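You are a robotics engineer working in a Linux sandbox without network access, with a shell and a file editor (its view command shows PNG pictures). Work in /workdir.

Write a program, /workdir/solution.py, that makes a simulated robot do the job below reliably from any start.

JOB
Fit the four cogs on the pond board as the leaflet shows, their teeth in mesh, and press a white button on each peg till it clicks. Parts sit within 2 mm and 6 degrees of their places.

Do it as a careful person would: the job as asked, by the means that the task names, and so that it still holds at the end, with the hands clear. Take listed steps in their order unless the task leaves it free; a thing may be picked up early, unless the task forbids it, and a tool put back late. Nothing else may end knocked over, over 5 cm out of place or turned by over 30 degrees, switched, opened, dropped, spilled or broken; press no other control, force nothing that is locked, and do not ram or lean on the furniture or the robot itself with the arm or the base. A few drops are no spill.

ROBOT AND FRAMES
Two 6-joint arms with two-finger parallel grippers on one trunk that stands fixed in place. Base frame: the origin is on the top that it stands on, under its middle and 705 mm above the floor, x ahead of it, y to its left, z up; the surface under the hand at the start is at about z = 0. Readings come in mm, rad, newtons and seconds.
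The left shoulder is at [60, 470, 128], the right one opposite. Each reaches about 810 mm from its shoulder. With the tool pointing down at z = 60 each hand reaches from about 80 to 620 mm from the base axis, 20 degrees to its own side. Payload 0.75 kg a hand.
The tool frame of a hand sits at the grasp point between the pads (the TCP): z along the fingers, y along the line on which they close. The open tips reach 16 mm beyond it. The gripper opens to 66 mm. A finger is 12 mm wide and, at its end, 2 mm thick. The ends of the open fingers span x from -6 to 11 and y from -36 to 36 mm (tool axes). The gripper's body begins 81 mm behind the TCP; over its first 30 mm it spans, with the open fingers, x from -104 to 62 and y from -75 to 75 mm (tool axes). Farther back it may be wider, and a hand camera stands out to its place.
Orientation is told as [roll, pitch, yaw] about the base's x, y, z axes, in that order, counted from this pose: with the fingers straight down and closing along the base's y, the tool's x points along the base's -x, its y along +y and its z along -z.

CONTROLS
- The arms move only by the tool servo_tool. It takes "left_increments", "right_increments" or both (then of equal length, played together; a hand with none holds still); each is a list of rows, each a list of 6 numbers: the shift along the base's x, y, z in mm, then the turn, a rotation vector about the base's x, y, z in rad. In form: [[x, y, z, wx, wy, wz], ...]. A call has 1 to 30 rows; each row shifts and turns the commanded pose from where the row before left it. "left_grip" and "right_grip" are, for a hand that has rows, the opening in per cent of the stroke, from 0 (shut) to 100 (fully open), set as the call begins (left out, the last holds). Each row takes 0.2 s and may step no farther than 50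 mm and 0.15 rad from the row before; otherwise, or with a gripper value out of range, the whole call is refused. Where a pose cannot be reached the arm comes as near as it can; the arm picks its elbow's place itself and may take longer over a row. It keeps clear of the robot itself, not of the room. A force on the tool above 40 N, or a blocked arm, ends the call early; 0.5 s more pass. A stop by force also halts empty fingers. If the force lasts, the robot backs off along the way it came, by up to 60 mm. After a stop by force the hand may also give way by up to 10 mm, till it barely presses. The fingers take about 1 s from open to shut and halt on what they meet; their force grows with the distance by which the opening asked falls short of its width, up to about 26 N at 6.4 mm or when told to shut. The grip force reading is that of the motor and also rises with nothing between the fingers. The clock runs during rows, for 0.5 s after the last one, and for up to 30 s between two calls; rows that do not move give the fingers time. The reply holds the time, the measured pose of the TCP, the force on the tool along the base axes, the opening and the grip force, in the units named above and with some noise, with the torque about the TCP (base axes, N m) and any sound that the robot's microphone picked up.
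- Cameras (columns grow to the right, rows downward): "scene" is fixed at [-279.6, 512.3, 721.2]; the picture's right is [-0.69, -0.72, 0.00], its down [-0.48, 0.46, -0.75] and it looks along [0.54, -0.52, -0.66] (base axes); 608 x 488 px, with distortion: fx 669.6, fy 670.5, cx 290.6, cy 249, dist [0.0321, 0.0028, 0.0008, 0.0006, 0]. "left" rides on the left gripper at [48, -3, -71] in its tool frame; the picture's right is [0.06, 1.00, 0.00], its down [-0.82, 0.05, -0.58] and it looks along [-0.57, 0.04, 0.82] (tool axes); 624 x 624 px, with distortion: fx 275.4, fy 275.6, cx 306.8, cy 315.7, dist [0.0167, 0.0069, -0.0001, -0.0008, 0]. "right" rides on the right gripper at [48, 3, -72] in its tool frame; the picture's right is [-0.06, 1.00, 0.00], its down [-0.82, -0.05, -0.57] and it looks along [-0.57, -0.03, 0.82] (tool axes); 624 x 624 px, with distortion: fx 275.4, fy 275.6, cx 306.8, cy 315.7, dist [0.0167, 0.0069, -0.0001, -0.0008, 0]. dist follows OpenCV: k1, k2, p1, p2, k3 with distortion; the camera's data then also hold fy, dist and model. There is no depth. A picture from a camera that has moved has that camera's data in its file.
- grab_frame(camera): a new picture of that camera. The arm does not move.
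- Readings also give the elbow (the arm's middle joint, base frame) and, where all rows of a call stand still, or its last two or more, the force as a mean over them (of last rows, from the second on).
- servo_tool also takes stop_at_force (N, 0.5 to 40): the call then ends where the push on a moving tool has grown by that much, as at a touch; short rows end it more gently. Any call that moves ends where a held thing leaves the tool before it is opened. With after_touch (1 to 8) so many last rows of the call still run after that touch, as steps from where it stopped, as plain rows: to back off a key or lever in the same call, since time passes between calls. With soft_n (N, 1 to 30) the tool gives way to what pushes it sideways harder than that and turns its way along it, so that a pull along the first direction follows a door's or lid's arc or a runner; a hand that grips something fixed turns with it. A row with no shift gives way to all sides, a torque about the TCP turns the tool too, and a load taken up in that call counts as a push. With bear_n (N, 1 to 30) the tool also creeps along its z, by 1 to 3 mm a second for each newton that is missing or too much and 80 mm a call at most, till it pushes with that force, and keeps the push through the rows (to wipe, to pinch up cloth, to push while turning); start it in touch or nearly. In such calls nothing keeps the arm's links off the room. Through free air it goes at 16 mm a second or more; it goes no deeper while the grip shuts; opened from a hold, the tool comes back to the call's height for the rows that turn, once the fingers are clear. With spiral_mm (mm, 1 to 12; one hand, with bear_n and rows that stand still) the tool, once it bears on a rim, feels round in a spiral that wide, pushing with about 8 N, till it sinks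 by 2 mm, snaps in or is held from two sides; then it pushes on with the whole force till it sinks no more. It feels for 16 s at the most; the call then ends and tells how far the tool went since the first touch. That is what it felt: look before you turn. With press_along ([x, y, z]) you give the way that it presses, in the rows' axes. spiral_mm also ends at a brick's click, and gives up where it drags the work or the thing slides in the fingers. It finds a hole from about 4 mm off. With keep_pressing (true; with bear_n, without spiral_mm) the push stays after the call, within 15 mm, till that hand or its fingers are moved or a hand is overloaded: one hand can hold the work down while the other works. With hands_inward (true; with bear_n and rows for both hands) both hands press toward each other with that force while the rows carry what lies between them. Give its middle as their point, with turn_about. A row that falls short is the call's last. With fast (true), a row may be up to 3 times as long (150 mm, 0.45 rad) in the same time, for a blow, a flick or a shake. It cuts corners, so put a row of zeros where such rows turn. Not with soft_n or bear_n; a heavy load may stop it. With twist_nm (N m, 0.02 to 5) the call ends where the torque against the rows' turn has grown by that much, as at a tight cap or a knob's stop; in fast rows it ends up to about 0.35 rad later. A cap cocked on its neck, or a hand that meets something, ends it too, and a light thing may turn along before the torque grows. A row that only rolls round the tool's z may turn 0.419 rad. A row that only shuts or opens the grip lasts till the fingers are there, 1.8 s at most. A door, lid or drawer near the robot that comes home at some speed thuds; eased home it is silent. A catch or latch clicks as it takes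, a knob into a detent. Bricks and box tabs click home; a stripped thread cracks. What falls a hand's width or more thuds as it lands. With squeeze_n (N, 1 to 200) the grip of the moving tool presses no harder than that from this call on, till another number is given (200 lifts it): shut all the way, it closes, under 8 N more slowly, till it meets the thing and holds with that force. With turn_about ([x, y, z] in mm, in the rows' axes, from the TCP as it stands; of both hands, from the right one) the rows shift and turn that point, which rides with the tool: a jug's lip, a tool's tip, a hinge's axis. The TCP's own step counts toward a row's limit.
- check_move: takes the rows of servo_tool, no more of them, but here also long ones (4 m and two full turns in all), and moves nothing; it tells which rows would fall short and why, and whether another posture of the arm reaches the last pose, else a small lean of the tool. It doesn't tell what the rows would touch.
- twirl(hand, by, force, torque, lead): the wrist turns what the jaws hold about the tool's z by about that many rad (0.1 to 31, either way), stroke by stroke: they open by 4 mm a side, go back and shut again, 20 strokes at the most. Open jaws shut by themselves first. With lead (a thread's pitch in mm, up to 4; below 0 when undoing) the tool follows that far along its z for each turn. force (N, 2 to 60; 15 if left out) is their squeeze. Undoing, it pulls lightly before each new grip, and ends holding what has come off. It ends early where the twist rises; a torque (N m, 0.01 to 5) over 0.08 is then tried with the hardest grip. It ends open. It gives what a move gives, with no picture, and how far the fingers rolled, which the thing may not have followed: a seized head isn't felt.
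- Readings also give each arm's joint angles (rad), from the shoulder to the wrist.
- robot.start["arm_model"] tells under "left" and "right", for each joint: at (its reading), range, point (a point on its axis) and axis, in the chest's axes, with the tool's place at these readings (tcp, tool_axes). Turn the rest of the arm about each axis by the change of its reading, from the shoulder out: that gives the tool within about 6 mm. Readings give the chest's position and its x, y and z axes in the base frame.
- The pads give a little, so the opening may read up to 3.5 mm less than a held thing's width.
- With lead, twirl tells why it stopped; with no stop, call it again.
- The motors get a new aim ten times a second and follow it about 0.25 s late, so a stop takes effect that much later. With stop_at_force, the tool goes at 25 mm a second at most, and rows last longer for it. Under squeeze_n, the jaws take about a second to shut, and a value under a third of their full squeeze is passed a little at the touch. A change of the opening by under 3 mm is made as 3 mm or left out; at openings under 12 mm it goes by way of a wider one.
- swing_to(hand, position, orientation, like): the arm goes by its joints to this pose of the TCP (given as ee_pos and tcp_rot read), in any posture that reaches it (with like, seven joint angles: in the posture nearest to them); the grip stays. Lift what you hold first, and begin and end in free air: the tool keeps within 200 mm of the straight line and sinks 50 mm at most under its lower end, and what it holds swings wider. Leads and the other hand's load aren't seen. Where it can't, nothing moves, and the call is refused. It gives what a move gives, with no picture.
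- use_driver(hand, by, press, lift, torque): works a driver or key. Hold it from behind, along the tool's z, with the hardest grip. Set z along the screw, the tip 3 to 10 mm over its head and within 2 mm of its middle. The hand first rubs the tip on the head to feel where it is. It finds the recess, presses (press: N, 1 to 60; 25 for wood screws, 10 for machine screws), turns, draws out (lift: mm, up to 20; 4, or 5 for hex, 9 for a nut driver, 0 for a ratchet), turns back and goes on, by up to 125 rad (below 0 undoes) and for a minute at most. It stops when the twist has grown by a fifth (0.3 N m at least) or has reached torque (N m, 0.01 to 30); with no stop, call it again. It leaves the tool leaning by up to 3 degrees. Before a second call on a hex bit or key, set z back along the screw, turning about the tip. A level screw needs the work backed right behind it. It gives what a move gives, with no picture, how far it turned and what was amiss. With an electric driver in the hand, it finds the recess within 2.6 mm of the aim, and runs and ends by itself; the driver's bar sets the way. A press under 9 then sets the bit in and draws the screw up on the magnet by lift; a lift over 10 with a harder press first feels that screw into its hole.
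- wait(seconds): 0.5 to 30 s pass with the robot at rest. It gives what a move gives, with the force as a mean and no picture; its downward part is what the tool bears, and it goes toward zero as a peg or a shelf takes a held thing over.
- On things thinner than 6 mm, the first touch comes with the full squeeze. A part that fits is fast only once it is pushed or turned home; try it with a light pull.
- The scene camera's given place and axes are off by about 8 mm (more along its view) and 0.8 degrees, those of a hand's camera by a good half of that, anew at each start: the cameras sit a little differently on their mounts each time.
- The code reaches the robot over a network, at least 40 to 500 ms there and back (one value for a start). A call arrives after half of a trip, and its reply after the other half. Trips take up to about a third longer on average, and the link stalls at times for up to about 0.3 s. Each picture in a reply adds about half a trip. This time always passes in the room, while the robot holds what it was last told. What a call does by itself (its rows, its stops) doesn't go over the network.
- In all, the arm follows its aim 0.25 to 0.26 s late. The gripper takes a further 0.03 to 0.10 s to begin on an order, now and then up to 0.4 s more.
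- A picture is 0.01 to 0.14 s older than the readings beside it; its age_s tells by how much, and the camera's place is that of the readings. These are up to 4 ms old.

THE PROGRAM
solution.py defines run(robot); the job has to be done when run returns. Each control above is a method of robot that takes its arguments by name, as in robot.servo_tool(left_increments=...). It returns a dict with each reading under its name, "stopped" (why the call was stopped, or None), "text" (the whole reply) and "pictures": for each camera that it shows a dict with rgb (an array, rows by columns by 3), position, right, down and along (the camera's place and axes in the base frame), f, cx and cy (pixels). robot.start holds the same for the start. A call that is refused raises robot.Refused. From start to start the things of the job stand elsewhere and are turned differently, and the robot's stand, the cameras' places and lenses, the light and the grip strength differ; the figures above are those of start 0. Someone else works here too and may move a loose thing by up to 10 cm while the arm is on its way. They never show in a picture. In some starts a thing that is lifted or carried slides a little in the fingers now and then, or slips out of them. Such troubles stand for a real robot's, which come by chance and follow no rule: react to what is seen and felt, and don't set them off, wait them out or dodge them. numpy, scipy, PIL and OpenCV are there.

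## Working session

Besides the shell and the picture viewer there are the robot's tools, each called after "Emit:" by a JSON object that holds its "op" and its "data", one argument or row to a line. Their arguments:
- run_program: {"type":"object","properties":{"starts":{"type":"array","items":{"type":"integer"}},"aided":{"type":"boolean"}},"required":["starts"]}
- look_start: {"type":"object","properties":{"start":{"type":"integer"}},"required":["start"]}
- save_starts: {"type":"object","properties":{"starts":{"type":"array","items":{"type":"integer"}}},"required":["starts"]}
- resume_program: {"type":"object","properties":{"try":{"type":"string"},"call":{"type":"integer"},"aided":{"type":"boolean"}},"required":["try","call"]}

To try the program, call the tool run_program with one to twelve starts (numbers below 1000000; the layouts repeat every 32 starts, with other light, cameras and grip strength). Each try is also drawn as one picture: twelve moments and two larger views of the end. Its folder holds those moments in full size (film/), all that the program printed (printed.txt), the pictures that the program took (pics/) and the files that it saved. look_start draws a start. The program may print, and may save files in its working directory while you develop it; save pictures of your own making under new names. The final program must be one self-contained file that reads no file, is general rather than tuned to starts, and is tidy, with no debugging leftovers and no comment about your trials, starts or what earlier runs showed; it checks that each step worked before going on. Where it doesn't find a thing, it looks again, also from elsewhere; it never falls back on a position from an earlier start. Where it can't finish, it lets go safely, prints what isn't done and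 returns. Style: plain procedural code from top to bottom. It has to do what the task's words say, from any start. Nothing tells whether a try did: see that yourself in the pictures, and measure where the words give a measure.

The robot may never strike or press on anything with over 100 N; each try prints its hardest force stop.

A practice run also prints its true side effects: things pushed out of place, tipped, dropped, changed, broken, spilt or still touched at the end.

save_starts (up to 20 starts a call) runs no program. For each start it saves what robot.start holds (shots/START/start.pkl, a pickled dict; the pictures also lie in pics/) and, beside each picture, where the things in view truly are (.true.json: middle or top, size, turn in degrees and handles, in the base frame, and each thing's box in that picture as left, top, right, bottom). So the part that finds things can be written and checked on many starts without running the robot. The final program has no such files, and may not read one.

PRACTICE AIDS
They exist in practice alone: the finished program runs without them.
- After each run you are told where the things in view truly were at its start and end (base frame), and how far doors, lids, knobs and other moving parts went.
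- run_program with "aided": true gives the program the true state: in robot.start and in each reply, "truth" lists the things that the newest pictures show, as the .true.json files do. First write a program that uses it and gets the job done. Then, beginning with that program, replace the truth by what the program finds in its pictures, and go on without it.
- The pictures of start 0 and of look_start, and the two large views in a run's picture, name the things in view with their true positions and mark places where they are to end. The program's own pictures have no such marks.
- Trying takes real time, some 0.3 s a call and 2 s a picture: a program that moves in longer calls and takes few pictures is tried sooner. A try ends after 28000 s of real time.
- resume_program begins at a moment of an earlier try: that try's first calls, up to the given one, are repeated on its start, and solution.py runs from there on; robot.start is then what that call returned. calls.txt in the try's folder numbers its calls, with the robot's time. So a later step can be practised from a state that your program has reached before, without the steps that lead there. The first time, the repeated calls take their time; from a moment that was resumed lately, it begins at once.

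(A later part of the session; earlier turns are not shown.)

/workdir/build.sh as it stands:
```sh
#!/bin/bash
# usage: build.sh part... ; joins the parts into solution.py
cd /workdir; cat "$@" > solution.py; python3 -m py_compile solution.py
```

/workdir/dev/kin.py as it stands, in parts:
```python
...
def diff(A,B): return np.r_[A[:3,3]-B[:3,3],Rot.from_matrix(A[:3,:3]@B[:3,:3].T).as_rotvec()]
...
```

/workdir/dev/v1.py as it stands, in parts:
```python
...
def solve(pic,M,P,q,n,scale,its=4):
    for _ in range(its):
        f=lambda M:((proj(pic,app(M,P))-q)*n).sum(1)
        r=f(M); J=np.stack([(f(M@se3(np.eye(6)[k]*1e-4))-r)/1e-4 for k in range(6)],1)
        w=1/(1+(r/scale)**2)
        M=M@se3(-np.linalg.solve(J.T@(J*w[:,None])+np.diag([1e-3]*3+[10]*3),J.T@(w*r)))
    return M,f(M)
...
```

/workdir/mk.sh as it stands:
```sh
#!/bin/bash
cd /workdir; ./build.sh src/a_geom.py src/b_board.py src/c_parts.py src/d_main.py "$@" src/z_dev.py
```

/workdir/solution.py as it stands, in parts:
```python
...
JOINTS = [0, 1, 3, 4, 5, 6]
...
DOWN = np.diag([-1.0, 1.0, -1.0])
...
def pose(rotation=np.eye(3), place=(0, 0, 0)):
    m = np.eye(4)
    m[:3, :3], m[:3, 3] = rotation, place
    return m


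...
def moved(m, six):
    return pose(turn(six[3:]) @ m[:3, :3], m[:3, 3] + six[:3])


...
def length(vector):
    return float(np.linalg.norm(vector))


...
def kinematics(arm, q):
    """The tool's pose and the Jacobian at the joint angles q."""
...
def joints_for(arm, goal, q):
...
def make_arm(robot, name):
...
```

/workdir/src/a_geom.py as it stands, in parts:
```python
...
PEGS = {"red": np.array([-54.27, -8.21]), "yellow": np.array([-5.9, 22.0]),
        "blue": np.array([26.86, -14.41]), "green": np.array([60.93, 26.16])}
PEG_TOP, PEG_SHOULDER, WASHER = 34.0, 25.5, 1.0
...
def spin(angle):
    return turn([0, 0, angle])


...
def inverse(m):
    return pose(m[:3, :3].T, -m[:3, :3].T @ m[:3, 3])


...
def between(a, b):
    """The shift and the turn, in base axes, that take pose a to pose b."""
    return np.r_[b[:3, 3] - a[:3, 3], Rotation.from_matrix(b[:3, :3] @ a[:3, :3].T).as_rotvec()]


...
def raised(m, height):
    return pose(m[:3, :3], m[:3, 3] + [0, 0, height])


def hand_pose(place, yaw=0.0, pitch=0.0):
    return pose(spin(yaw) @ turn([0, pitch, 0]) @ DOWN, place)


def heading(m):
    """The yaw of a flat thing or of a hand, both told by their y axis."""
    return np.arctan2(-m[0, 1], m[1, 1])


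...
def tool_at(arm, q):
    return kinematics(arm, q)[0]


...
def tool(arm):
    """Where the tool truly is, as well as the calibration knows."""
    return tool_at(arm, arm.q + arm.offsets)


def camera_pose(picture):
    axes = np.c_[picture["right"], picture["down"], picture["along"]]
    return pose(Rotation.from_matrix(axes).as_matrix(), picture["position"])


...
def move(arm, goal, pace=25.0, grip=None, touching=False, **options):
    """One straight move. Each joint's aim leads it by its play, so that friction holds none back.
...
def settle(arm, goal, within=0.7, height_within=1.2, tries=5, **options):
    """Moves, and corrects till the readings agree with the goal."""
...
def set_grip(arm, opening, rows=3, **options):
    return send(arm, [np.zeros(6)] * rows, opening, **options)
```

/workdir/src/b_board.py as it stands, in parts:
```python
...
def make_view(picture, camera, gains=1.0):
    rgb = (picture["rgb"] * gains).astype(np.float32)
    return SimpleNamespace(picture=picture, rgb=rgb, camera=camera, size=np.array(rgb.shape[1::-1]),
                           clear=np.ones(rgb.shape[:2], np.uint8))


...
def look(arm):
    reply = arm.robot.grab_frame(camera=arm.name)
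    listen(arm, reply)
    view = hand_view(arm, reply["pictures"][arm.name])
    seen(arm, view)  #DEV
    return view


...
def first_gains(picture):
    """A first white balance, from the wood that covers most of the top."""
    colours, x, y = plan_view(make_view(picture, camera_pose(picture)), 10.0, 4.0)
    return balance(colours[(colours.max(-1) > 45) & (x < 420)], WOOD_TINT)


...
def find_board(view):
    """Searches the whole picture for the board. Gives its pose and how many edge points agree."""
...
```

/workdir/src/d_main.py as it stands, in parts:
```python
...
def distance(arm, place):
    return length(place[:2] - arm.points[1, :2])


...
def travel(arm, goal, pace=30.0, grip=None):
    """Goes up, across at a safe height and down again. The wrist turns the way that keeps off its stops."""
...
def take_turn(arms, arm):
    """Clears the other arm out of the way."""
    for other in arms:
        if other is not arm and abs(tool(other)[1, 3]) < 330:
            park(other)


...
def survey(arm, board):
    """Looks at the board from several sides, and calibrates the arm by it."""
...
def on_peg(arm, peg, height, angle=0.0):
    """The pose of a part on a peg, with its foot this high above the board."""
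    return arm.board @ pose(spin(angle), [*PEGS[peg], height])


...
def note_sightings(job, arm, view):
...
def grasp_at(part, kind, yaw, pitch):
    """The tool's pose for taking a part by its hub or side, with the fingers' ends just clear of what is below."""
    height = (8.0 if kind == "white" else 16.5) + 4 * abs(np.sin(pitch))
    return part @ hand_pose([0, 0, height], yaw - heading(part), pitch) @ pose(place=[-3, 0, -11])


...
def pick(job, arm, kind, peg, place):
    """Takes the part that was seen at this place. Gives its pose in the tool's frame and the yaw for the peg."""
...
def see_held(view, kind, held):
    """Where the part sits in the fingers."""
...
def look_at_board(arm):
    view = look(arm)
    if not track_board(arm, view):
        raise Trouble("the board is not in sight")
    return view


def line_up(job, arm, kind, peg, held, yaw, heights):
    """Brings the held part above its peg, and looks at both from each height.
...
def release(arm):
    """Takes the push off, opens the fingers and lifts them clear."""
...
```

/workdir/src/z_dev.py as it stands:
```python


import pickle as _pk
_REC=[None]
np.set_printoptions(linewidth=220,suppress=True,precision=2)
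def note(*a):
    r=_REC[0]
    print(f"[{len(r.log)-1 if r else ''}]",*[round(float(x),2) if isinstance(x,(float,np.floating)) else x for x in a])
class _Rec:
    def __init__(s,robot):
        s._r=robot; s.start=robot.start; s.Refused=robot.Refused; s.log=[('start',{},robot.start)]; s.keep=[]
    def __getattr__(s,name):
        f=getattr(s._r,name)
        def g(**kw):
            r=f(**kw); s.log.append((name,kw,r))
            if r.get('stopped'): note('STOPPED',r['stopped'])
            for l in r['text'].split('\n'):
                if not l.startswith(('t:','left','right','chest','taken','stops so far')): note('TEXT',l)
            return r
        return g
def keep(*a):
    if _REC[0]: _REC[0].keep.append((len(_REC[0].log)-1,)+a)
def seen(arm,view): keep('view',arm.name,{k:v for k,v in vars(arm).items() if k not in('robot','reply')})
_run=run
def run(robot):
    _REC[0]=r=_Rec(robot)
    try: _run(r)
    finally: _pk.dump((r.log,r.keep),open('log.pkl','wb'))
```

View /workdir/view/a.png

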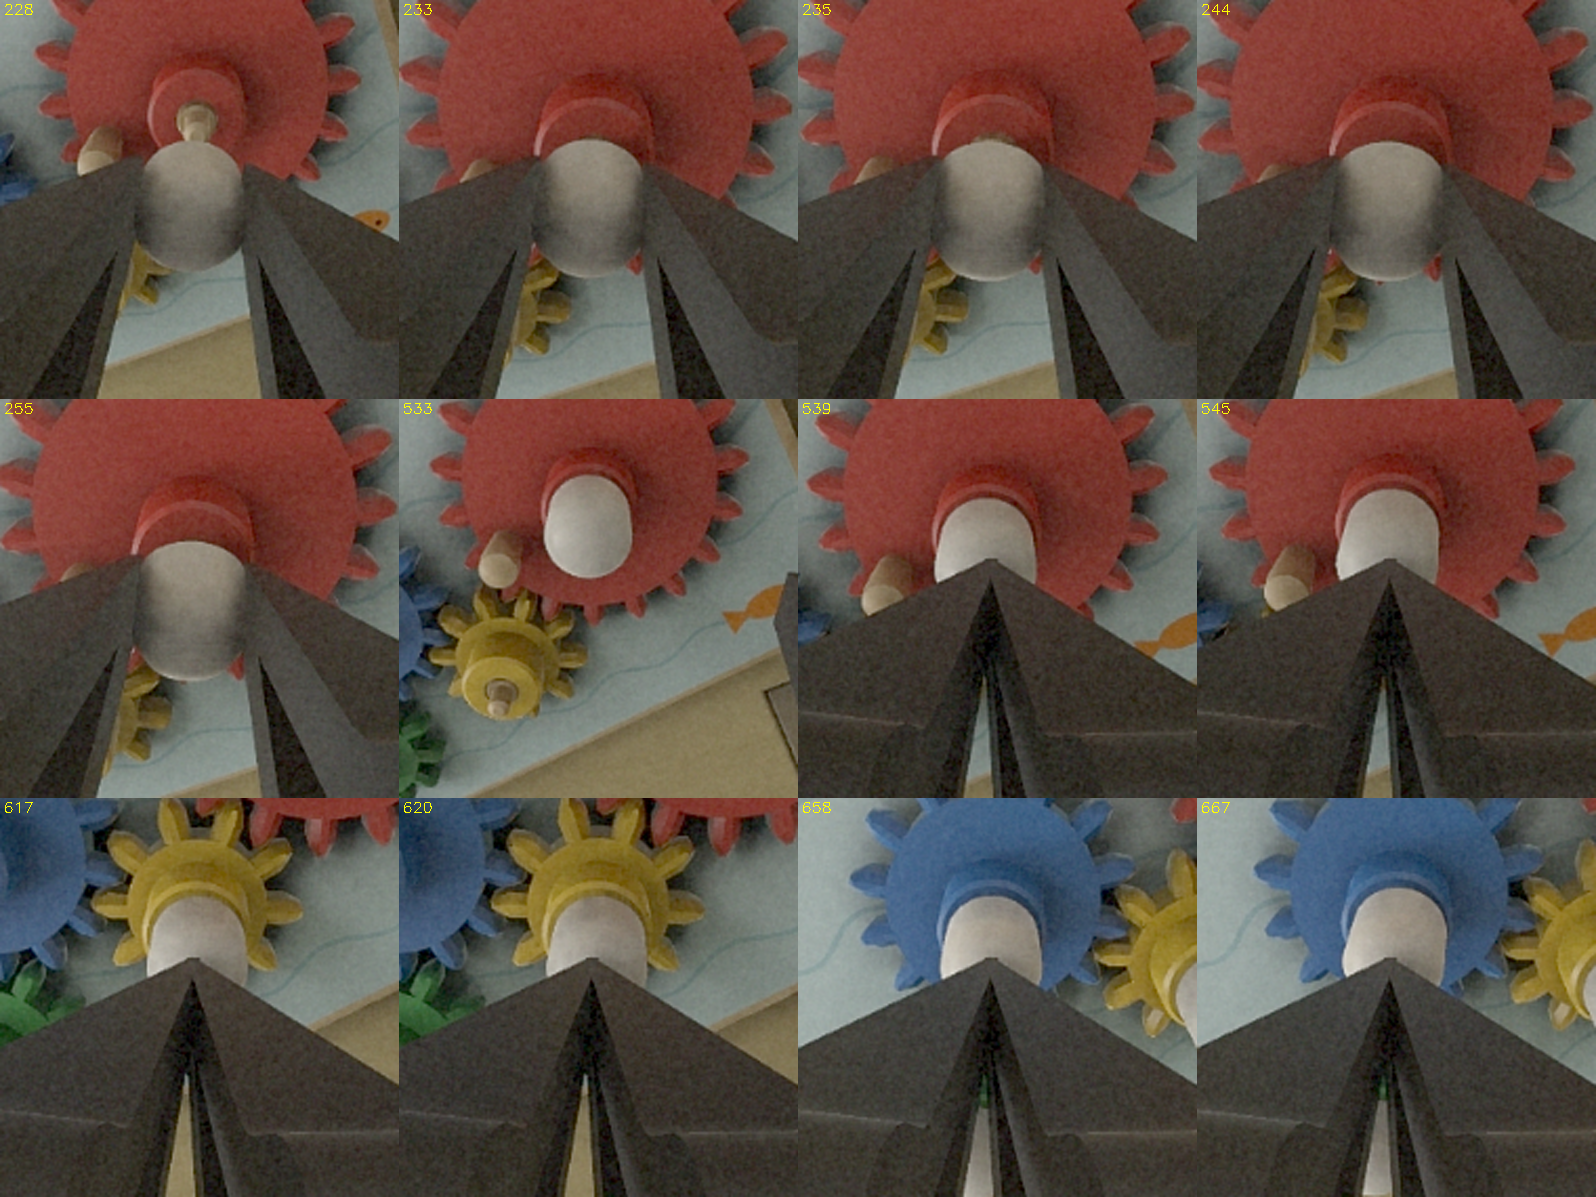

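```bash
cd /workdir && cat > dev/k15.py <<'E'
import sys,pickle
import numpy as np
for s in sys.argv[1:]:
    log,kp=pickle.load(open(s+'/log.pkl','rb'))
    print('##',s)
    snap=False
    for i,(n,k,r) in enumerate(log):
        if r.get('heard'): snap=i
        if n=='grab_frame':
            h=k['camera']
            prev=[x for x in log[:i] if x[0]=='servo_tool' and h+'_gripper_width' in x[2]]
            if prev and prev[-1][2][h+'_gripper_width']<3:
                p=np.array(prev[-1][2][h+'_ee_pos'])
                b=min([t for t in r['truth'] if 'button' in t['name']],key=lambda t:np.linalg.norm(np.array(t['centre'])-p))
                bd=[t for t in r['truth'] if t['name']=='cog board']
                print(i,h,p,prev[-1][2][h+'_ft_force'],b['centre'],'tilt',b['tilt'],b['foot_top_z'],'SNAP' if snap and i-snap<3 else '', bd and (bd[0]['centre'],bd[0]['yaw'],bd[0]['tilt']))
E
python dev/k15.py runs/010_start1 runs/010_start2 runs/010_start24 runs/010_start4
```

```text
## runs/010_start1
203 right [317.1 -18.5  79.4] [0.8, 1.0, 3.4] [315.0, -20.0, 54.0] tilt 0 [45.0, 63.0]  ([290.0, 41.0, 26.0], -91.0, 0)
206 right [317.4 -18.3  78.1] [3.0, 3.9, 15.0] [315.0, -20.0, 53.0] tilt 1 [44.0, 62.0] SNAP ([290.0, 41.0, 26.0], -91.0, 0)
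539 left [265.6 122.3  77.9] [1.5, -2.4, 4.7] [258.0, 117.0, 54.0] tilt 0 [45.0, 63.0]  ([271.0, 64.0, 26.0], -84.0, 0)
545 left [266.9 121.   77.2] [-2.0, 4.4, 34.0] [259.0, 117.0, 53.0] tilt 7 [43.0, 64.0]  ([271.0, 64.0, 26.0], -84.0, 0)
554 left [265.4 121.1  77.8] [0.4, 0.1, 6.5] [258.0, 117.0, 54.0] tilt 0 [45.0, 63.0]  ([271.0, 64.0, 26.0], -84.0, 0)
561 left [266.5 119.8  77.5] [-3.2, 8.6, 38.1] [259.0, 117.0, 53.0] tilt 7 [43.0, 64.0]  ([271.0, 64.0, 26.0], -84.0, 0)
571 left [265.  119.8  78.8] [-0.3, -1.1, 3.3] [258.0, 117.0, 54.0] tilt 0 [45.0, 63.0]  ([271.0, 64.0, 26.0], -84.0, 0)
578 left [265.8 117.9  77.3] [-1.9, 0.7, 33.8] [259.0, 117.0, 53.0] tilt 6 [43.0, 64.0]  ([271.0, 64.0, 26.0], -84.0, 0)
617 left [299.2  76.1  78.2] [1.1, -2.7, 3.8] [292.0, 72.0, 54.0] tilt 0 [45.0, 63.0]  ([271.0, 64.0, 26.0], -84.0, 0)
620 left [299.5  75.7  76.6] [3.3, -5.2, 17.5] [293.0, 72.0, 53.0] tilt 1 [44.0, 62.0] SNAP ([271.0, 64.0, 26.0], -84.0, 0)
658 left [267.9  40.5  77.4] [1.0, -3.1, 4.6] [260.0, 36.0, 54.0] tilt 0 [45.0, 63.0]  ([271.0, 64.0, 26.0], -84.0, 0)
667 left [268.5  39.6  76.6] [-1.6, 3.8, 34.8] [260.0, 36.0, 53.0] tilt 6 [43.0, 64.0]  ([271.0, 64.0, 26.0], -84.0, 0)
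676 left [266.6  41.5  77.2] [4.2, -7.9, 13.0] [260.0, 36.0, 54.0] tilt 1 [45.0, 63.0]  ([271.0, 64.0, 26.0], -84.0, 0)
685 left [266.9  40.7  76.7] [-1.9, 4.7, 35.0] [260.0, 36.0, 53.0] tilt 6 [43.0, 64.0]  ([272.0, 64.0, 26.0], -84.0, 0)
694 left [268.3  40.1  78. ] [1.7, -1.8, 4.0] [260.0, 36.0, 54.0] tilt 0 [45.0, 63.0]  ([272.0, 64.0, 26.0], -84.0, 0)
703 left [268.9  38.9  76.9] [-1.2, 3.5, 33.3] [260.0, 36.0, 53.0] tilt 6 [43.0, 64.0]  ([272.0, 64.0, 26.0], -84.0, 0)
## runs/010_start2
287 left [315.9 138.1  82.6] [-0.4, -1.3, 5.7] [316.0, 147.0, 54.0] tilt 0 [45.0, 63.0]  ([317.0, 93.0, 26.0], -97.0, 0)
289 left [315.9 137.9  81.7] [1.2, -1.0, 10.5] [316.0, 147.0, 53.0] tilt 0 [44.0, 62.0] SNAP ([317.0, 93.0, 26.0], -97.0, 0)
331 right [343.2  27.4  80. ] [1.9, 3.0, 4.6] [336.0, 30.0, 54.0] tilt 0 [45.0, 63.0]  ([318.0, 93.0, 26.0], -97.0, 0)
343 right [344.8  33.9  77. ] [2.3, 5.7, 22.6] [336.0, 30.0, 53.0] tilt 1 [44.0, 62.0] SNAP ([318.0, 93.0, 26.0], -97.0, 0)
383 left [339.9  88.1  83.1] [1.2, -0.9, 6.9] [340.0, 96.0, 54.0] tilt 0 [45.0, 63.0]  ([318.0, 93.0, 26.0], -97.0, 0)
386 left [340.3  87.7  82. ] [3.4, -2.5, 17.6] [340.0, 96.0, 53.0] tilt 1 [44.0, 62.0] SNAP ([318.0, 93.0, 26.0], -97.0, 0)
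427 left [299.2  58.5  83.6] [3.4, -3.2, 8.8] [300.0, 68.0, 54.0] tilt 0 [45.0, 63.0]  ([317.0, 93.0, 26.0], -97.0, 0)
439 left [299.6  48.8  77. ] [2.8, -6.8, 31.9] [300.0, 68.0, 53.0] tilt 3 [43.0, 62.0] SNAP ([317.0, 93.0, 26.0], -97.0, 0)
## runs/010_start24
265 left [331.3 196.6  79.4] [2.7, -1.6, 9.0] [326.0, 196.0, 54.0] tilt 0 [45.0, 63.0]  ([326.0, 141.0, 26.0], -98.0, 0)
268 left [331.4 196.3  78.2] [-0.4, 0.3, 19.0] [326.0, 195.0, 53.0] tilt 2 [44.0, 62.0] SNAP ([326.0, 141.0, 26.0], -98.0, 0)
706 right [323.8  47.   85. ] [3.3, 4.9, 11.2] [321.0, 52.0, 54.0] tilt 3 [44.0, 63.0]  ([313.0, 117.0, 26.0], -107.0, 0)
717 right [324.3  47.5  84.5] [-0.8, -2.4, 33.3] [321.0, 52.0, 54.0] tilt 7 [43.0, 64.0]  ([314.0, 117.0, 26.0], -107.0, 0)
727 right [324.   47.5  85.2] [-5.7, -11.0, 0.9] [321.0, 52.0, 54.0] tilt 1 [45.0, 63.0]  ([314.0, 117.0, 26.0], -107.0, 0)
739 right [324.3  49.   84.4] [-1.2, -1.4, 33.6] [321.0, 52.0, 53.0] tilt 6 [43.0, 64.0]  ([314.0, 117.0, 26.0], -107.0, 0)
748 right [323.7  47.4  84.9] [5.2, 9.8, 13.6] [321.0, 52.0, 54.0] tilt 2 [44.0, 63.0]  ([314.0, 117.0, 26.0], -107.0, 0)
760 right [324.4  48.   84.3] [-2.3, -4.1, 33.1] [322.0, 52.0, 53.0] tilt 7 [43.0, 64.0]  ([314.0, 117.0, 26.0], -107.0, 0)
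883 left [295.8  98.4  79.9] [2.0, -2.2, 4.2] [290.0, 98.0, 54.0] tilt 0 [45.0, 63.0]  ([311.0, 118.0, 26.0], -108.0, 0)
891 left [295.8  96.9  79. ] [-2.9, 5.5, 33.0] [290.0, 97.0, 53.0] tilt 6 [43.0, 64.0]  ([311.0, 118.0, 26.0], -108.0, 0)
926 left [340.8 117.   79.5] [3.0, -2.4, 6.8] [334.0, 117.0, 54.0] tilt 0 [45.0, 63.0]  ([311.0, 118.0, 26.0], -108.0, 0)
929 left [340.9 116.   78.3] [0.0, -0.6, 17.0] [334.0, 117.0, 53.0] tilt 2 [43.0, 62.0] SNAP ([311.0, 118.0, 26.0], -108.0, 0)
## runs/010_start4
211 right [384.1 -23.5  78.5] [1.9, 3.3, 5.7] [378.0, -26.0, 54.0] tilt 1 [45.0, 63.0]  ([358.0, 37.0, 26.0], -96.0, 0)
214 right [384.8 -23.   77.6] [6.4, 9.9, 14.5] [378.0, -26.0, 53.0] tilt 2 [44.0, 62.0] SNAP ([359.0, 37.0, 26.0], -96.0, 0)
257 left [359.5  91.1  78.4] [1.8, -2.3, 3.8] [356.0, 92.0, 54.0] tilt 0 [45.0, 63.0]  ([359.0, 37.0, 26.0], -96.0, 0)
266 left [359.9  89.9  77. ] [-4.0, 3.6, 33.7] [357.0, 91.0, 53.0] tilt 6 [43.0, 64.0]  ([359.0, 37.0, 26.0], -96.0, 0)
277 left [360.4  90.6  78.3] [0.8, -1.9, 2.9] [356.0, 92.0, 54.0] tilt 0 [45.0, 63.0]  ([359.0, 37.0, 26.0], -96.0, 0)
287 left [360.7  89.5  76.9] [-3.0, 2.8, 34.7] [357.0, 91.0, 53.0] tilt 6 [43.0, 64.0]  ([359.0, 37.0, 26.0], -96.0, 0)
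296 left [362.2  90.3  76.7] [-0.5, -0.8, 3.2] [357.0, 92.0, 53.0] tilt 0 [44.0, 62.0]  ([359.0, 37.0, 26.0], -96.0, 0)
300 left [362.6  89.4  76.7] [-1.0, -0.3, 20.4] [357.0, 91.0, 53.0] tilt 3 [43.0, 63.0] SNAP ([359.0, 37.0, 26.0], -96.0, 0)
338 left [386.1  40.1  77.3] [2.9, -4.2, 7.7] [381.0, 41.0, 54.0] tilt 0 [45.0, 63.0]  ([359.0, 37.0, 26.0], -96.0, 0)
350 left [386.4  38.7  77. ] [-4.6, 6.3, 35.9] [381.0, 40.0, 53.0] tilt 7 [43.0, 64.0]  ([359.0, 37.0, 26.0], -96.0, 0)
361 left [386.8  40.7  77.6] [5.8, -7.7, 13.4] [381.0, 40.0, 54.0] tilt 0 [45.0, 63.0]  ([359.0, 37.0, 26.0], -96.0, 0)
372 left [386.7  39.5  77.1] [-2.2, 1.2, 34.0] [382.0, 40.0, 53.0] tilt 8 [43.0, 64.0]  ([359.0, 37.0, 26.0], -96.0, 0)
382 left [386.7  40.6  77.3] [6.9, -7.9, 12.4] [381.0, 40.0, 54.0] tilt 0 [45.0, 63.0]  ([359.0, 37.0, 26.0], -96.0, 0)
386 left [387.   40.4  76.6] [2.9, -2.8, 17.9] [381.0, 40.0, 53.0] tilt 2 [44.0, 62.0] SNAP ([359.0, 37.0, 26.0], -96.0, 0)
421 left [346.8   8.8  81.3] [9.1, -15.2, 0.5] [342.0, 12.0, 54.0] tilt 0 [45.0, 63.0]  ([359.0, 37.0, 26.0], -96.0, 0)
437 left [342.5   1.1  65.1] [1.7, -9.8, 7.0] [342.0, 12.0, 54.0] tilt 1 [45.0, 63.0]  ([359.0, 37.0, 26.0], -96.0, 0)
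449 left [346.8  11.4  77.2] [2.6, -5.2, 4.7] [342.0, 12.0, 54.0] tilt 0 [45.0, 63.0]  ([359.0, 37.0, 26.0], -96.0, 0)
460 left [347.4   9.6  76.7] [-2.2, 2.5, 33.3] [342.0, 11.0, 53.0] tilt 7 [43.0, 64.0]  ([359.0, 37.0, 26.0], -96.0, 0)
471 left [346.5  11.1  77.1] [3.1, -3.6, 8.7] [342.0, 12.0, 54.0] tilt 1 [45.0, 63.0]  ([359.0, 37.0, 26.0], -96.0, 0)
482 left [346.8  10.1  76.4] [-0.2, 1.9, 35.7] [342.0, 11.0, 53.0] tilt 7 [43.0, 64.0]  ([359.0, 37.0, 26.0], -96.0, 0)
```

```bash
cd /workdir && cat > dev/k16.py <<'E'
import sys,pickle; sys.path[:0]=['.','dev']
from solution import *
np.set_printoptions(precision=2,suppress=True,linewidth=200)
def series(run):
    log,kp=pickle.load(open(run+'/log.pkl','rb'))
    out={}
    for h in('left','right'):
        arm=make_arm(SimpleNamespace(start=log[0][2]),h)
        def read(r): return pose(Rotation.from_euler("xyz", r[h+"_tcp_rot"]).as_matrix() @ DOWN,r[h+"_ee_pos"])
        cmd=read(log[0][2]); rows=[]
        for i,(n,k,r) in enumerate(log):
            if n!='servo_tool' or h+'_increments' not in k: continue
            for row in k[h+'_increments']: cmd=moved(cmd,np.array(row))
            if r['stopped']: cmd=read(r)
            q=joints_for(arm,read(r),np.array(r[h+'_joint angles'])[JOINTS]); qc=joints_for(arm,cmd,q)
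            m,J=kinematics(arm,q)
            tau=-J.T@np.r_[np.array(r[h+'_ft_force'])/1000,r[h+'_ft_torque']]
            rows.append(np.r_[i,q,qc-q,tau,length(m[:2,3]-arm.points[1,:2]),r[h+'_ft_force']])
        out[h]=np.array(rows)
    return out
if __name__=='__main__':
  for run in sys.argv[1:]:
    for h,R in series(run).items():
        q,d,t=R[:,1:7],R[:,7:13],R[:,13:19]
        near=np.abs(np.diff(q,axis=0)).max(1)<0.03
        dd,dt=np.diff(d,axis=0)[near],np.diff(t,axis=0)[near]
        k=(dd*dt).sum(0)/(dd*dd).sum(0)
        print(run,h,near.sum(),'Kp',k,'res',(dt-k*dd).std(0),'range',dt.std(0))
        big=np.abs(np.diff(q,axis=0))>0.004
        for j in range(6):
            s=np.sign(np.diff(q[:,j])); 
            print('   j',j,'+: tau',np.percentile(t[1:,j][big[:,j]&(s>0)],[10,50,90]),'d',1000*np.percentile(d[1:,j][big[:,j]&(s>0)],[10,50,90]),' -: tau',np.percentile(t[1:,j][big[:,j]&(s<0)],[10,50,90]),'d',1000*np.percentile(d[1:,j][big[:,j]&(s<0)],[10,50,90]))
E
python dev/k16.py runs/010_start1 runs/010_start24 runs/010_start4; for s in 1 2 24 4; do echo "#### $s"; cat runs/010_start$s/printed.txt | sed 's/  */ /g' | grep -v "parts " | awk '/===== white/{exit} 1' | grep -E "=====|lag|STOP|The |plan" | cut -c1-130; done
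```

```text
runs/010_start1 left 283 Kp [ 45.7   90.12 278.    16.17 -35.98   1.33] res [0.35 2.81 1.59 0.17 1.48 0.04] range [0.37 3.29 3.36 0.18 1.51 0.04]
   j 0 +: tau [-0.06  0.15  0.44] d [-3.72  0.92  5.43]  -: tau [-0.41 -0.17  0.11] d [-8.18 -2.36  3.07]
   j 1 +: tau [-1.09  1.01  1.87] d [14.54 21.24 32.29]  -: tau [-2.24 -1.02  0.57] d [-24.6   -9.55   3.21]
   j 2 +: tau [1.17 2.13 5.02] d [-10.67  -3.88   5.69]  -: tau [-3.79 -1.85 -1.39] d [-29.64 -20.24 -12.28]
   j 3 +: tau [-0.14  0.02  0.21] d [-5.8  -0.39  5.74]  -: tau [-0.15  0.05  0.2 ] d [-8.25 -3.34  2.63]
   j 4 +: tau [-2.1  0.   0.4] d [-7.75  4.82 14.96]  -: tau [-0.62  0.21  2.05] d [-15.34  -4.22   5.54]
   j 5 +: tau [-0.03  0.    0.04] d [-9.95 -0.56  6.73]  -: tau [-0.04 -0.    0.03] d [-8.74 -2.29  4.04]
runs/010_start1 right 47 Kp [ 41.84   3.93 221.29   5.85 -74.33   1.59] res [0.43 2.27 2.39 0.16 2.28 0.05] range [0.44 2.27 3.47 0.16 2.35 0.05]
   j 0 +: tau [-0.16  0.14  0.31] d [ 1.02  7.25 13.97]  -: tau [-0.36 -0.15  0.  ] d [-2.15  4.39 14.64]
   j 1 +: tau [-1.55  0.8   1.52] d [23.54 28.9  38.36]  -: tau [-2.56 -0.86  0.4 ] d [-24.17  -5.31   4.33]
   j 2 +: tau [0.86 1.82 3.63] d [-26.78 -11.2   19.6 ]  -: tau [-3.91 -1.69 -1.08] d [-45.16 -30.72 -14.42]
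   j 3 +: tau [-0.13 -0.01  0.21] d [-9.58 -4.59  7.97]  -: tau [-0.07  0.01  0.1 ] d [-16.26  -7.42   2.68]
   j 4 +: tau [-2.52  0.01  0.98] d [-4.83 11.44 23.12]  -: tau [-0.33  0.31  2.6 ] d [-16.13   0.07  16.73]
   j 5 +: tau [-0.04 -0.    0.04] d [-1.54 10.02 19.  ]  -: tau [-0.04  0.    0.03] d [ 0.13  7.11 17.82]
runs/010_start24 left 140 Kp [ 69.69  83.34 285.88   5.96 -53.34   1.72] res [0.43 2.72 1.51 0.18 1.63 0.04] range [0.46 3.22 3.6  0.18 1.69 0.04]
   j 0 +: tau [-0.1   0.17  0.55] d [-1.05  3.21  7.2 ]  -: tau [-0.37 -0.13  0.19] d [-7.62 -1.91  4.66]
   j 1 +: tau [-1.03  0.76  1.84] d [ 5.33 11.28 22.11]  -: tau [-2.25 -0.88  0.5 ] d [-31.45 -24.65   0.81]
   j 2 +: tau [0.98 1.92 3.49] d [-10.21  -1.55   6.32]  -: tau [-3.79 -1.84 -1.06] d [-30.57 -18.78  -9.91]
   j 3 +: tau [-0.14 -0.    0.14] d [-0.31  3.58  8.95]  -: tau [-0.11  0.07  0.24] d [-4.75  2.64  9.96]
   j 4 +: tau [-2.01  0.02  0.49] d [-2.46  7.35 16.91]  -: tau [-0.52  0.17  1.88] d [-13.4    0.14   7.29]
   j 5 +: tau [-0.03  0.    0.04] d [-9.77 -1.21  5.41]  -: tau [-0.04 -0.    0.02] d [-10.37  -2.68   7.05]
runs/010_start24 right 258 Kp [ 56.49  27.06 300.19  13.92 -85.2    2.9 ] res [0.51 3.87 2.99 0.2  3.04 0.04] range [0.53 3.92 4.66 0.2  3.1  0.04]
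   j 0 +: tau [-0.37  0.14  0.49] d [-0.64  4.    8.63]  -: tau [-0.58 -0.2   0.01] d [-6.14 -0.98  3.86]
   j 1 +: tau [-2.16 -0.58  1.7 ] d [18.96 27.73 36.8 ]  -: tau [-2.19  0.72 10.57] d [-26.21  -9.66  44.54]
   j 2 +: tau [0.96 3.44 7.23] d [-30.76 -15.02   3.08]  -: tau [-4.03 -2.69 -0.73] d [-44.34 -26.98 -10.23]
   j 3 +: tau [-0.19 -0.    0.19] d [-15.67  -9.43   0.76]  -: tau [-0.2   0.02  0.19] d [-21.04 -11.67  -2.72]
   j 4 +: tau [-3.29 -1.86  0.48] d [-5.2   9.95 22.  ]  -: tau [-0.83  1.51  3.68] d [-10.46   2.81  17.94]
   j 5 +: tau [-0.03  0.01  0.05] d [ 2.91  8.93 14.81]  -: tau [-0.04 -0.01  0.02] d [-3.5   2.97 10.09]
runs/010_start4 left 189 Kp [ 51.4   13.49 293.31   2.13 -83.61   3.  ] res [0.43 2.18 1.89 0.17 2.01 0.03] range [0.44 2.19 3.17 0.17 2.07 0.04]
   j 0 +: tau [-0.32  0.08  0.38] d [-4.3   1.82  8.03]  -: tau [-0.34 -0.19  0.03] d [-5.08  1.87  6.57]
   j 1 +: tau [-1.98  0.58  1.92] d [17.68 22.69 33.34]  -: tau [-2.19  0.31 10.96] d [-27.37  -5.19  43.77]
   j 2 +: tau [1.08 3.58 7.17] d [-22.16  -9.66   5.88]  -: tau [-4.18 -2.48 -1.23] d [-38.54 -24.35  -6.22]
   j 3 +: tau [-0.16  0.01  0.14] d [-10.15  -1.87   5.23]  -: tau [-0.18 -0.01  0.15] d [-14.3   -3.84   3.64]
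   j 4 +: tau [-3.03 -1.02  0.35] d [-14.23   7.84  20.03]  -: tau [-1.    0.55  2.79] d [-19.56  -0.57   9.77]
   j 5 +: tau [-0.05  0.    0.04] d [-7.21  3.45 13.29]  -: tau [-0.05 -0.    0.04] d [-7.42  0.98 13.02]
runs/010_start4 right 53 Kp [  38.29   -6.71  247.86   17.84 -120.22    2.62] res [0.56 2.5  2.61 0.2  2.72 0.04] range [0.57 2.51 3.83 0.21 2.87 0.04]
   j 0 +: tau [-0.07  0.3   0.52] d [ 3.3   7.53 12.22]  -: tau [-0.41 -0.24  0.  ] d [-3.85  3.91 14.38]
   j 1 +: tau [-2.2   0.85  1.76] d [28.99 34.31 42.07]  -: tau [-2.04  0.09  1.39] d [-15.04  -5.83   4.85]
   j 2 +: tau [1.03 2.65 4.58] d [-52.9  -16.91  13.22]  -: tau [-4.36 -2.24 -0.91] d [-72.98 -53.91 -21.41]
   j 3 +: tau [-0.19 -0.01  0.14] d [-14.54  -9.65  -0.84]  -: tau [-0.11  0.01  0.17] d [-18.53 -10.83  -3.94]
   j 4 +: tau [-3.64 -0.29  0.49] d [-0.36 23.09 40.43]  -: tau [-0.42  1.03  3.28] d [-14.93   3.88  26.69]
   j 5 +: tau [-0.03  0.01  0.04] d [ 1.66  6.76 19.84]  -: tau [-0.03 -0.01  0.01] d [-4.07  5.16 14.97]
#### 1
[40] ===== red left red 0.84 [317.67 356. 5.31]
[43] plan [ 90. 0. -74.16]
[64] lag 26.0 [-0.49 -0.25 0.48] [-0.16 0. -0.28] [2.8, -2.6, 7.1]
[65] lag 14.5 [ 0.46 0.81 -1.23] [-0.1 -0.2 0.24] [2.4, -5.0, 3.1]
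[66] lag -1.0 [0.49 1.16 3.28] [-0.1 -0.39 0.02] [3.8, -1.1, 15.5]
[71] ===== yellow right yellow 0.79 [ 249.2 -137.09 5.86]
[77] plan [ 0. -6. 34.58]
[93] lag 26.0 [-0.79 -0.61 -4.75] [ 0.35 0.12 -0.14] [3.8, 7.5, 3.8]
[94] lag 14.5 [-0.48 0.09 1.34] [ 0.17 -0.01 0.17] [-1.3, -2.8, 3.8]
[95] lag -1.0 [-0.42 -0.98 2.32] [ 0.55 -0.38 0.1 ] [3.3, 7.6, 12.4]
[100] ===== blue right blue 0.76 [ 337.56 -183. 4.97]
[104] plan [ 0. 0. 32.15]
[124] lag 26.0 [0.99 1.59 0.68] [0.04 0.01 0.12] [1.6, 2.5, 9.5]
[125] lag 14.5 [0.52 0.51 3.07] [ 0.23 -0.08 0.16] [3.2, 6.1, 13.5]
[126] lag -1.0 [-0.34 -0.05 2.84] [ 0.48 -0.27 0.13] [2.2, 3.6, 10.0]
[131] ===== green left green 0.81 [317.57 238.2 5.76]
[137] plan [ 10. 0. -30.84]
[157] lag 26.0 [-0.35 0.92 -0.66] [ 0.06 -0.07 0.14] [9.9, -19.4, 1.4]
[158] lag 14.5 [ 0.18 0.86 -0.42] [-0.21 -0.31 0.16] [5.7, -9.3, 5.4]
[159] lag -1.0 [0.5 0.71 2.91] [-0.37 -0.48 0.18] [3.8, -5.6, 9.8]
#### 2
[41] ===== red left red 0.85 [307.75 413.47 4.73]
[44] plan [100. 0. -75.41]
[48] plan [100. 0. -76.25]
[70] lag 26.0 [-1.44 0.54 1.43] [-0.13 0.14 0.1 ] [1.0, -1.0, 3.9]
[71] lag 14.5 [-0.05 1.09 1.53] [-0.19 -0.17 -0.1 ] [2.3, -0.1, 2.9]
[72] lag -1.0 [-0.45 1.12 2.96] [-0.17 -0.35 -0.2 ] [2.0, -0.1, 11.0]
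[77] ===== yellow left yellow 0.83 [251.02 -91.44 6.14]
[81] plan [-20. -12. -28.33]
[101] lag 26.0 [ 0.19 -0.2 0.06] [ 0.18 -0.18 -0.16] [0.7, -1.2, 4.3]
[102] lag 14.5 [-0.28 -0.16 0.85] [ 0.11 -0.14 -0.09] [0.9, -0.9, 4.4]
[103] lag -1.0 [-0.16 -0.16 2.57] [ 0.16 -0.46 -0.37] [-0.6, 1.1, 8.7]
[108] ===== blue right blue 0.82 [ 340.36 -134.41 5.88]
[114] plan [ 0. -12. 28.07]
[131] lag 26.0 [-0.73 -0.94 -1.78] [ 0.11 0.19 -0.38] [1.5, 5.1, 3.4]
[132] lag 14.5 [-1.03 -0.74 0.6 ] [-0.04 0.22 -0.14] [-1.6, -3.8, 2.4]
[133] lag -1.0 [-0.63 -0.64 2.79] [-0.12 0.02 0.07] [0.5, 5.5, 11.2]
[138] ===== green left green 0.8 [314.04 301.39 3.57]
[144] plan [ 0. 0. -21.62]
[164] lag 26.0 [-0.41 1.11 0.46] [ 0.07 -0.12 0.16] [1.8, -1.8, 3.7]
[165] lag 14.5 [-0.53 0.63 1.15] [ 0. -0.09 0.19] [0.9, -2.4, 4.4]
[166] lag -1.0 [-0.61 0.44 2.42] [-0.22 -0.29 0.11] [1.4, -3.5, 5.4]
#### 24
[38] ===== red left red 0.86 [335.92 455.94 5.82]
[41] plan [100. 0. -75.9]
[58] lag 26.0 [ 0.35 0.27 -0.08] [-0.05 -0.15 -0.12] [2.9, -2.5, 5.9]
[59] lag 14.5 [0.84 0.44 1.65] [-0.21 -0.4 -0.18] [3.9, -1.0, 4.5]
[60] lag -1.0 [0.96 0.13 3.27] [-0.18 -0.42 0.07] [4.1, -1.3, 13.2]
[65] ===== yellow left yellow 0.86 [280.87 -58.13 5.1 ]
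[69] plan [-10. 0. -21.14]
[87] lag 26.0 [-0.34 0.79 -0.11] [ 0.23 -0. -0.01] [1.5, -1.5, 3.8]
[88] lag 14.5 [-0.03 0.63 2.27] [-0.34 -0.1 0.13] [2.9, -3.5, 4.5]
[89] lag -1.0 [-0.36 0.71 3.26] [-0.19 -0.43 -0.02] [3.0, -1.7, 11.8]
[94] ===== blue left blue 0.75 [ 364.93 -103.86 4.51]
[98] plan [-30. -24. -29.9]
[117] lag 26.0 [-0.08 1.41 1. ] [ 0.32 0.17 -0.09] [0.5, -1.3, 3.8]
[118] lag 14.5 [0.22 0.63 2.53] [ 0.18 -0.1 -0.48] [0.5, -1.6, 4.6]
[119] lag -1.0 [0.53 0.88 2.85] [ 0.17 -0.16 -0.29] [0.7, -2.3, 8.7]
[124] ===== green left green 0.82 [314.67 349.2 4.47]
[128] plan [ 0. 0. -23.82]
[144] lag 26.0 [-0.31 0.73 1.81] [ 0.11 -0.33 -0.32] [1.6, -1.9, 3.3]
[145] lag 14.5 [0.05 0.26 3.14] [-0.06 -0.46 -0.37] [2.5, -4.3, 4.2]
[146] lag -1.0 [ 0.16 -0.11 2.87] [-0.14 -0.44 -0.29] [4.1, -4.5, 9.8]
#### 4
[40] ===== red left red 0.81 [310.82 382.53 2.95]
[43] plan [100. 0. -74.56]
[65] lag 26.0 [-0.75 1.02 -0.58] [-0.28 0.02 -0.19] [1.4, -2.3, 4.1]
[66] lag 14.5 [0.4 1.11 1.9 ] [-0.21 -0.21 -0.16] [2.0, -1.1, 3.6]
[67] lag -1.0 [0.58 1.19 2.58] [-0.2 -0.4 -0.11] [3.0, -2.6, 3.9]
[72] ===== yellow right yellow 0.66 [ 241.71 -136.15 5.41]
[78] plan [ 10. -12. 37.26]
[100] lag 26.0 [0.51 0.03 1.1 ] [-0.28 0.03 0.01] [-0.3, 0.3, 3.3]
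[101] lag 14.5 [ 0.49 0.85 11.13] [ 0.52 -0.26 0.03] [7.7, 14.4, 6.6]
[102] lag 14.5 [-0.15 0.28 3.04] [ 0.34 -0.19 0.15] [2.3, 3.6, 4.9]
[103] lag -1.0 [-0.1 0.34 3.65] [ 0.47 -0.24 -0.11] [4.5, 5.8, 7.2]
[108] ===== blue right blue 0.75 [ 331.46 -179.38 5.9 ]
[112] plan [ 0. 0. 28.49]
[132] lag 26.0 [-0.74 -0.19 -1.54] [ 0.04 0.03 -0.08] [10.3, 18.5, 1.9]
[133] lag 14.5 [-1.21 -0.6 -0.02] [ 0.29 0.01 -0.11] [1.2, 5.4, 8.8]
[134] lag -1.0 [-0.65 -0.42 2.37] [ 0.41 -0.13 -0.14] [1.5, 5.5, 10.2]
[139] ===== green left green 0.83 [331.07 253.43 6.41]
[145] plan [ 0. -12. -22.76]
[165] lag 26.0 [ 0.07 1.45 -1.02] [ 0.21 -0.3 0.07] [4.2, -7.4, 6.0]
[166] lag 14.5 [0.33 1.13 0.41] [-0.31 -0.29 0.29] [4.1, -7.9, 4.7]
[167] lag -1.0 [0.39 1.22 4.8 ] [-0.44 -0.49 0.26] [3.3, -5.1, 7.1]
```

```bash
cd /workdir && cat > dev/k17.py <<'E'
import sys,pickle; sys.path[:0]=['.','dev']
from solution import *
np.set_printoptions(precision=2,suppress=True,linewidth=200)
def series(run):
    log,kp=pickle.load(open(run+'/log.pkl','rb'))
    out={}
    for h in('left','right'):
        arm=make_arm(SimpleNamespace(start=log[0][2]),h)
        def read(r): return pose(Rotation.from_euler("xyz", r[h+"_tcp_rot"]).as_matrix() @ DOWN,r[h+"_ee_pos"])
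        cmd=read(log[0][2]); rows=[]
        for i,(n,k,r) in enumerate(log):
            if n!='servo_tool' or h+'_increments' not in k: continue
            for row in k[h+'_increments']: cmd=moved(cmd,np.array(row))
            if r['stopped']: cmd=read(r)
            q=joints_for(arm,read(r),np.array(r[h+'_joint angles'])[JOINTS]); qc=joints_for(arm,cmd,q)
            m,J=kinematics(arm,q); J=J*np.array([.001]*3+[1]*3)[:,None]
            rows.append((i,q,qc-q,J,np.r_[r[h+'_ft_force'],r[h+'_ft_torque']]))
        out[h]=rows
    return out
if __name__=='__main__':
  for run in sys.argv[1:]:
    for h,R in series(run).items():
      for name,M in (('full',lambda J:np.linalg.inv(J.T)[:3]),('force',lambda J:np.linalg.pinv(J[:3].T)),('w.1',lambda J:np.linalg.pinv(np.r_[J[:3],0.1*J[3:]].T,)[:3]),('dls.01',lambda J:np.linalg.solve(J@J.T+np.diag([0]*3+[1]*3),J)[:3]),('dls10',lambda J:np.linalg.solve(J@J.T+np.diag([0]*3+[10]*3),J)[:3])):
        A=[];b=[]
        for a,c in zip(R,R[1:]):
            if np.abs(a[1]-c[1]).max()<0.01:
                A.append(-M(c[3])*(c[2]-a[2])); b.append((c[4]-a[4])[:3])
        A=np.vstack(A); b=np.concatenate(b); k=np.linalg.lstsq(A,b,rcond=None)[0]
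        print(run,h,name,len(b)//3,k,'res',(A@k-b).std().round(2),b.std().round(2))
E
python dev/k17.py runs/010_start1 runs/010_start24 runs/010_start4
```

```text
runs/010_start1 left full 164 [ 57.54  76.66 137.72 328.19  37.96  -6.48] res 3.12 5.05
runs/010_start1 left force 164 [   90.92    90.43   414.89    88.57   241.84 36097.  ] res 2.97 5.05
runs/010_start1 left w.1 164 [ 57.54  76.66 137.72 328.19  37.96  -6.48] res 3.12 5.05
runs/010_start1 left dls.01 164 [ 78.8   91.05 276.09 104.73 217.8   16.14] res 2.88 5.05
runs/010_start1 left dls10 164 [ 79.18  90.34 393.65 100.57 242.77  98.04] res 2.95 5.05
runs/010_start1 right full 23 [ 121.91    5.98  124.22 -475.39 -121.12  -29.8 ] res 4.79 5.69
runs/010_start1 right force 23 [   194.56     50.86    464.8     176.9     272.95 208257.57] res 4.23 5.69
runs/010_start1 right w.1 23 [ 121.91    5.98  124.22 -475.39 -121.12  -29.8 ] res 4.79 5.69
runs/010_start1 right dls.01 23 [193.15  51.15 301.2  157.91 307.74 -14.54] res 4.28 5.69
runs/010_start1 right dls10 23 [189.01  42.15 441.81 170.37 274.15 -11.29] res 4.24 5.69
runs/010_start24 left full 88 [ 48.69  81.98  77.26 416.24  85.02 -53.65] res 3.57 5.96
runs/010_start24 left force 88 [     25.13     100.04     424.57      54.34     264.66 -153658.38] res 2.97 5.96
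runs/010_start24 left w.1 88 [ 48.69  81.98  77.26 416.24  85.02 -53.65] res 3.57 5.96
runs/010_start24 left dls.01 88 [ 23.85  95.98 290.74  30.13 286.92  -6.32] res 2.61 5.96
runs/010_start24 left dls10 88 [  51.09   99.48  407.31   35.13  273.04 -233.1 ] res 2.9 5.96
runs/010_start24 right full 126 [  71.98   39.8    86.45 -212.19  -82.93    7.12] res 5.16 7.66
runs/010_start24 right force 126 [     52.39      87.73     530.68     142.26     262.54 -188021.13] res 4.71 7.66
runs/010_start24 right w.1 126 [  71.98   39.8    86.45 -212.19  -82.93    7.12] res 5.16 7.66
runs/010_start24 right dls.01 126 [ 88.29  87.6  372.    73.25 294.89 -25.63] res 4.63 7.66
runs/010_start24 right dls10 126 [  79.57   87.76  506.42   91.92  266.98 -105.47] res 4.69 7.66
runs/010_start4 left full 126 [  47.15   50.2    97.05 2081.4   -37.77    6.58] res 3.75 5.13
runs/010_start4 left force 126 [     54.89      79.7      592.76      34.28     386.76 -198336.05] res 3.21 5.13
runs/010_start4 left w.1 126 [  47.15   50.2    97.05 2081.4   -37.77    6.58] res 3.75 5.13
runs/010_start4 left dls.01 126 [ 53.45  83.31 370.02  35.12 392.73  67.18] res 3.21 5.13
runs/010_start4 left dls10 126 [ 57.14  80.08 563.02  36.36 391.64 387.57] res 3.2 5.13
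runs/010_start4 right full 22 [ 92.91  37.11  77.11 416.38   9.67 -61.83] res 5.85 8.36
runs/010_start4 right force 22 [    21.74     69.44    528.34    363.26    160.22 233629.5 ] res 5.51 8.36
runs/010_start4 right w.1 22 [ 92.91  37.11  77.11 416.38   9.67 -61.83] res 5.85 8.36
runs/010_start4 right dls.01 22 [182.18  80.84 368.68 572.26 175.17 263.54] res 5.38 8.36
runs/010_start4 right dls10 22 [  54.34   73.56  503.62  501.65  156.85 1556.83] res 5.49 8.36
```

```bash
cd /workdir && cat > src/x_exp4.py <<'E'

STIFFNESS = np.array([43, 265, 227, 10, 37, 10]) * 1000.0
def push_rows(arm, newtons):
    jac = kinematics(arm, arm.q)[1]
    more = -newtons * jac[2] / STIFFNESS
    step = between(tool_at(arm, arm.q + arm.lead), tool_at(arm, arm.q + arm.lead + more))
    arm.lead = arm.lead + more
    return [step / 2] * 2

def truth_button(arm, place):
    r = arm.robot.log[-1][2]
    b = min([t for t in r['truth'] if 'button' in t['name']], key=lambda t: np.linalg.norm(np.array(t['centre']) - place))
    return b

def run(robot):
    job = SimpleNamespace(arms=[make_arm(robot, "left"), make_arm(robot, "right")], sightings=[], done=[], angles={})
    picture = robot.start["pictures"]["scene"]
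    board, _ = find_board(make_view(picture, camera_pose(picture), first_gains(picture)))
    arm = job.arm = job.arms[0]
    take_turn(job.arms, arm)
    for view in survey(arm, board):
        note_sightings(job, arm, view)
    travel(arm, hand_pose([320, 0.5 * arm.points[1, 1], 170]))
    note_sightings(job, arm, look(arm))
    pegs = sorted(PEGS, key=lambda p: distance(arm, on_peg(arm, p, 0)[:3, 3]))
    k0 = int(board[0, 3] * 100) % 4
    trials = [(r, k) for r in (0, 1, 1.6, 2.2, 2.8, 3.4) for k in np.roll(range(4), k0)[:4 if r else 1]]
    for s in [s for s in job.sightings if s.kind == 'white' and s.place[1] > 150 and s.score > .6]:
        peg = pegs[0]
        held, yaw = pick(job, arm, 'white', peg, s.place)
        while trials:
            r, k = trials.pop(0)
            seat, held = line_up(job, arm, 'white', peg, held, yaw, (PEG_TOP + 8,))
            goal = raised(seat, PEG_TOP + 1) @ inverse(held)
            off = spin(heading(goal) + k * np.pi / 2) @ [r, 0, 0]
            settle(arm, moved(raised(goal, 2), np.r_[off, 0, 0, 0]), 0.6, 1.2, 5)
            settle(arm, moved(goal, np.r_[off, 0, 0, 0]), 0.8, 1.0, 2)
            view = look_at_board(arm)
            held = see_held(view, 'white', held)
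            rel = spin(-heading(goal)) @ ((tool(arm) @ held)[:3, 3] - on_peg(arm, peg, PEG_TOP)[:3, 3])
            t0 = truth_button(arm, on_peg(arm, peg, 40)[:3, 3])
            set_grip(arm, 26)
            view = look(arm)
            t = truth_button(arm, on_peg(arm, peg, 40)[:3, 3])
            ok = t['centre'][2] in (53, 54) and t['tilt'] < 10
            note('DROP', r, k, 'rel', rel, 'held', held[:3, 3], 'before', t0['centre'], t0['tilt'], 'after', t['centre'], t['tilt'], 'OK' if ok else 'FAIL')
            if not ok:
                release(arm); look(arm)
                if t['centre'][2] > 45: pegs.pop(0)
                break
            part = on_peg(arm, peg, 26.5)
            settle(arm, grasp_at(part, 'white', yaw, 0), 1.3, 1.0, pace=8)
            held = inverse(tool(arm)) @ part
            set_grip(arm, 0, 4)
            held[1, 3] = 0
            move(arm, raised(tool(arm), 16), 4)
            held = see_held(look(arm), 'white', held)
E
./mk.sh src/x_exp4.py && python -c "import solution"
```

```text
(no output)
```

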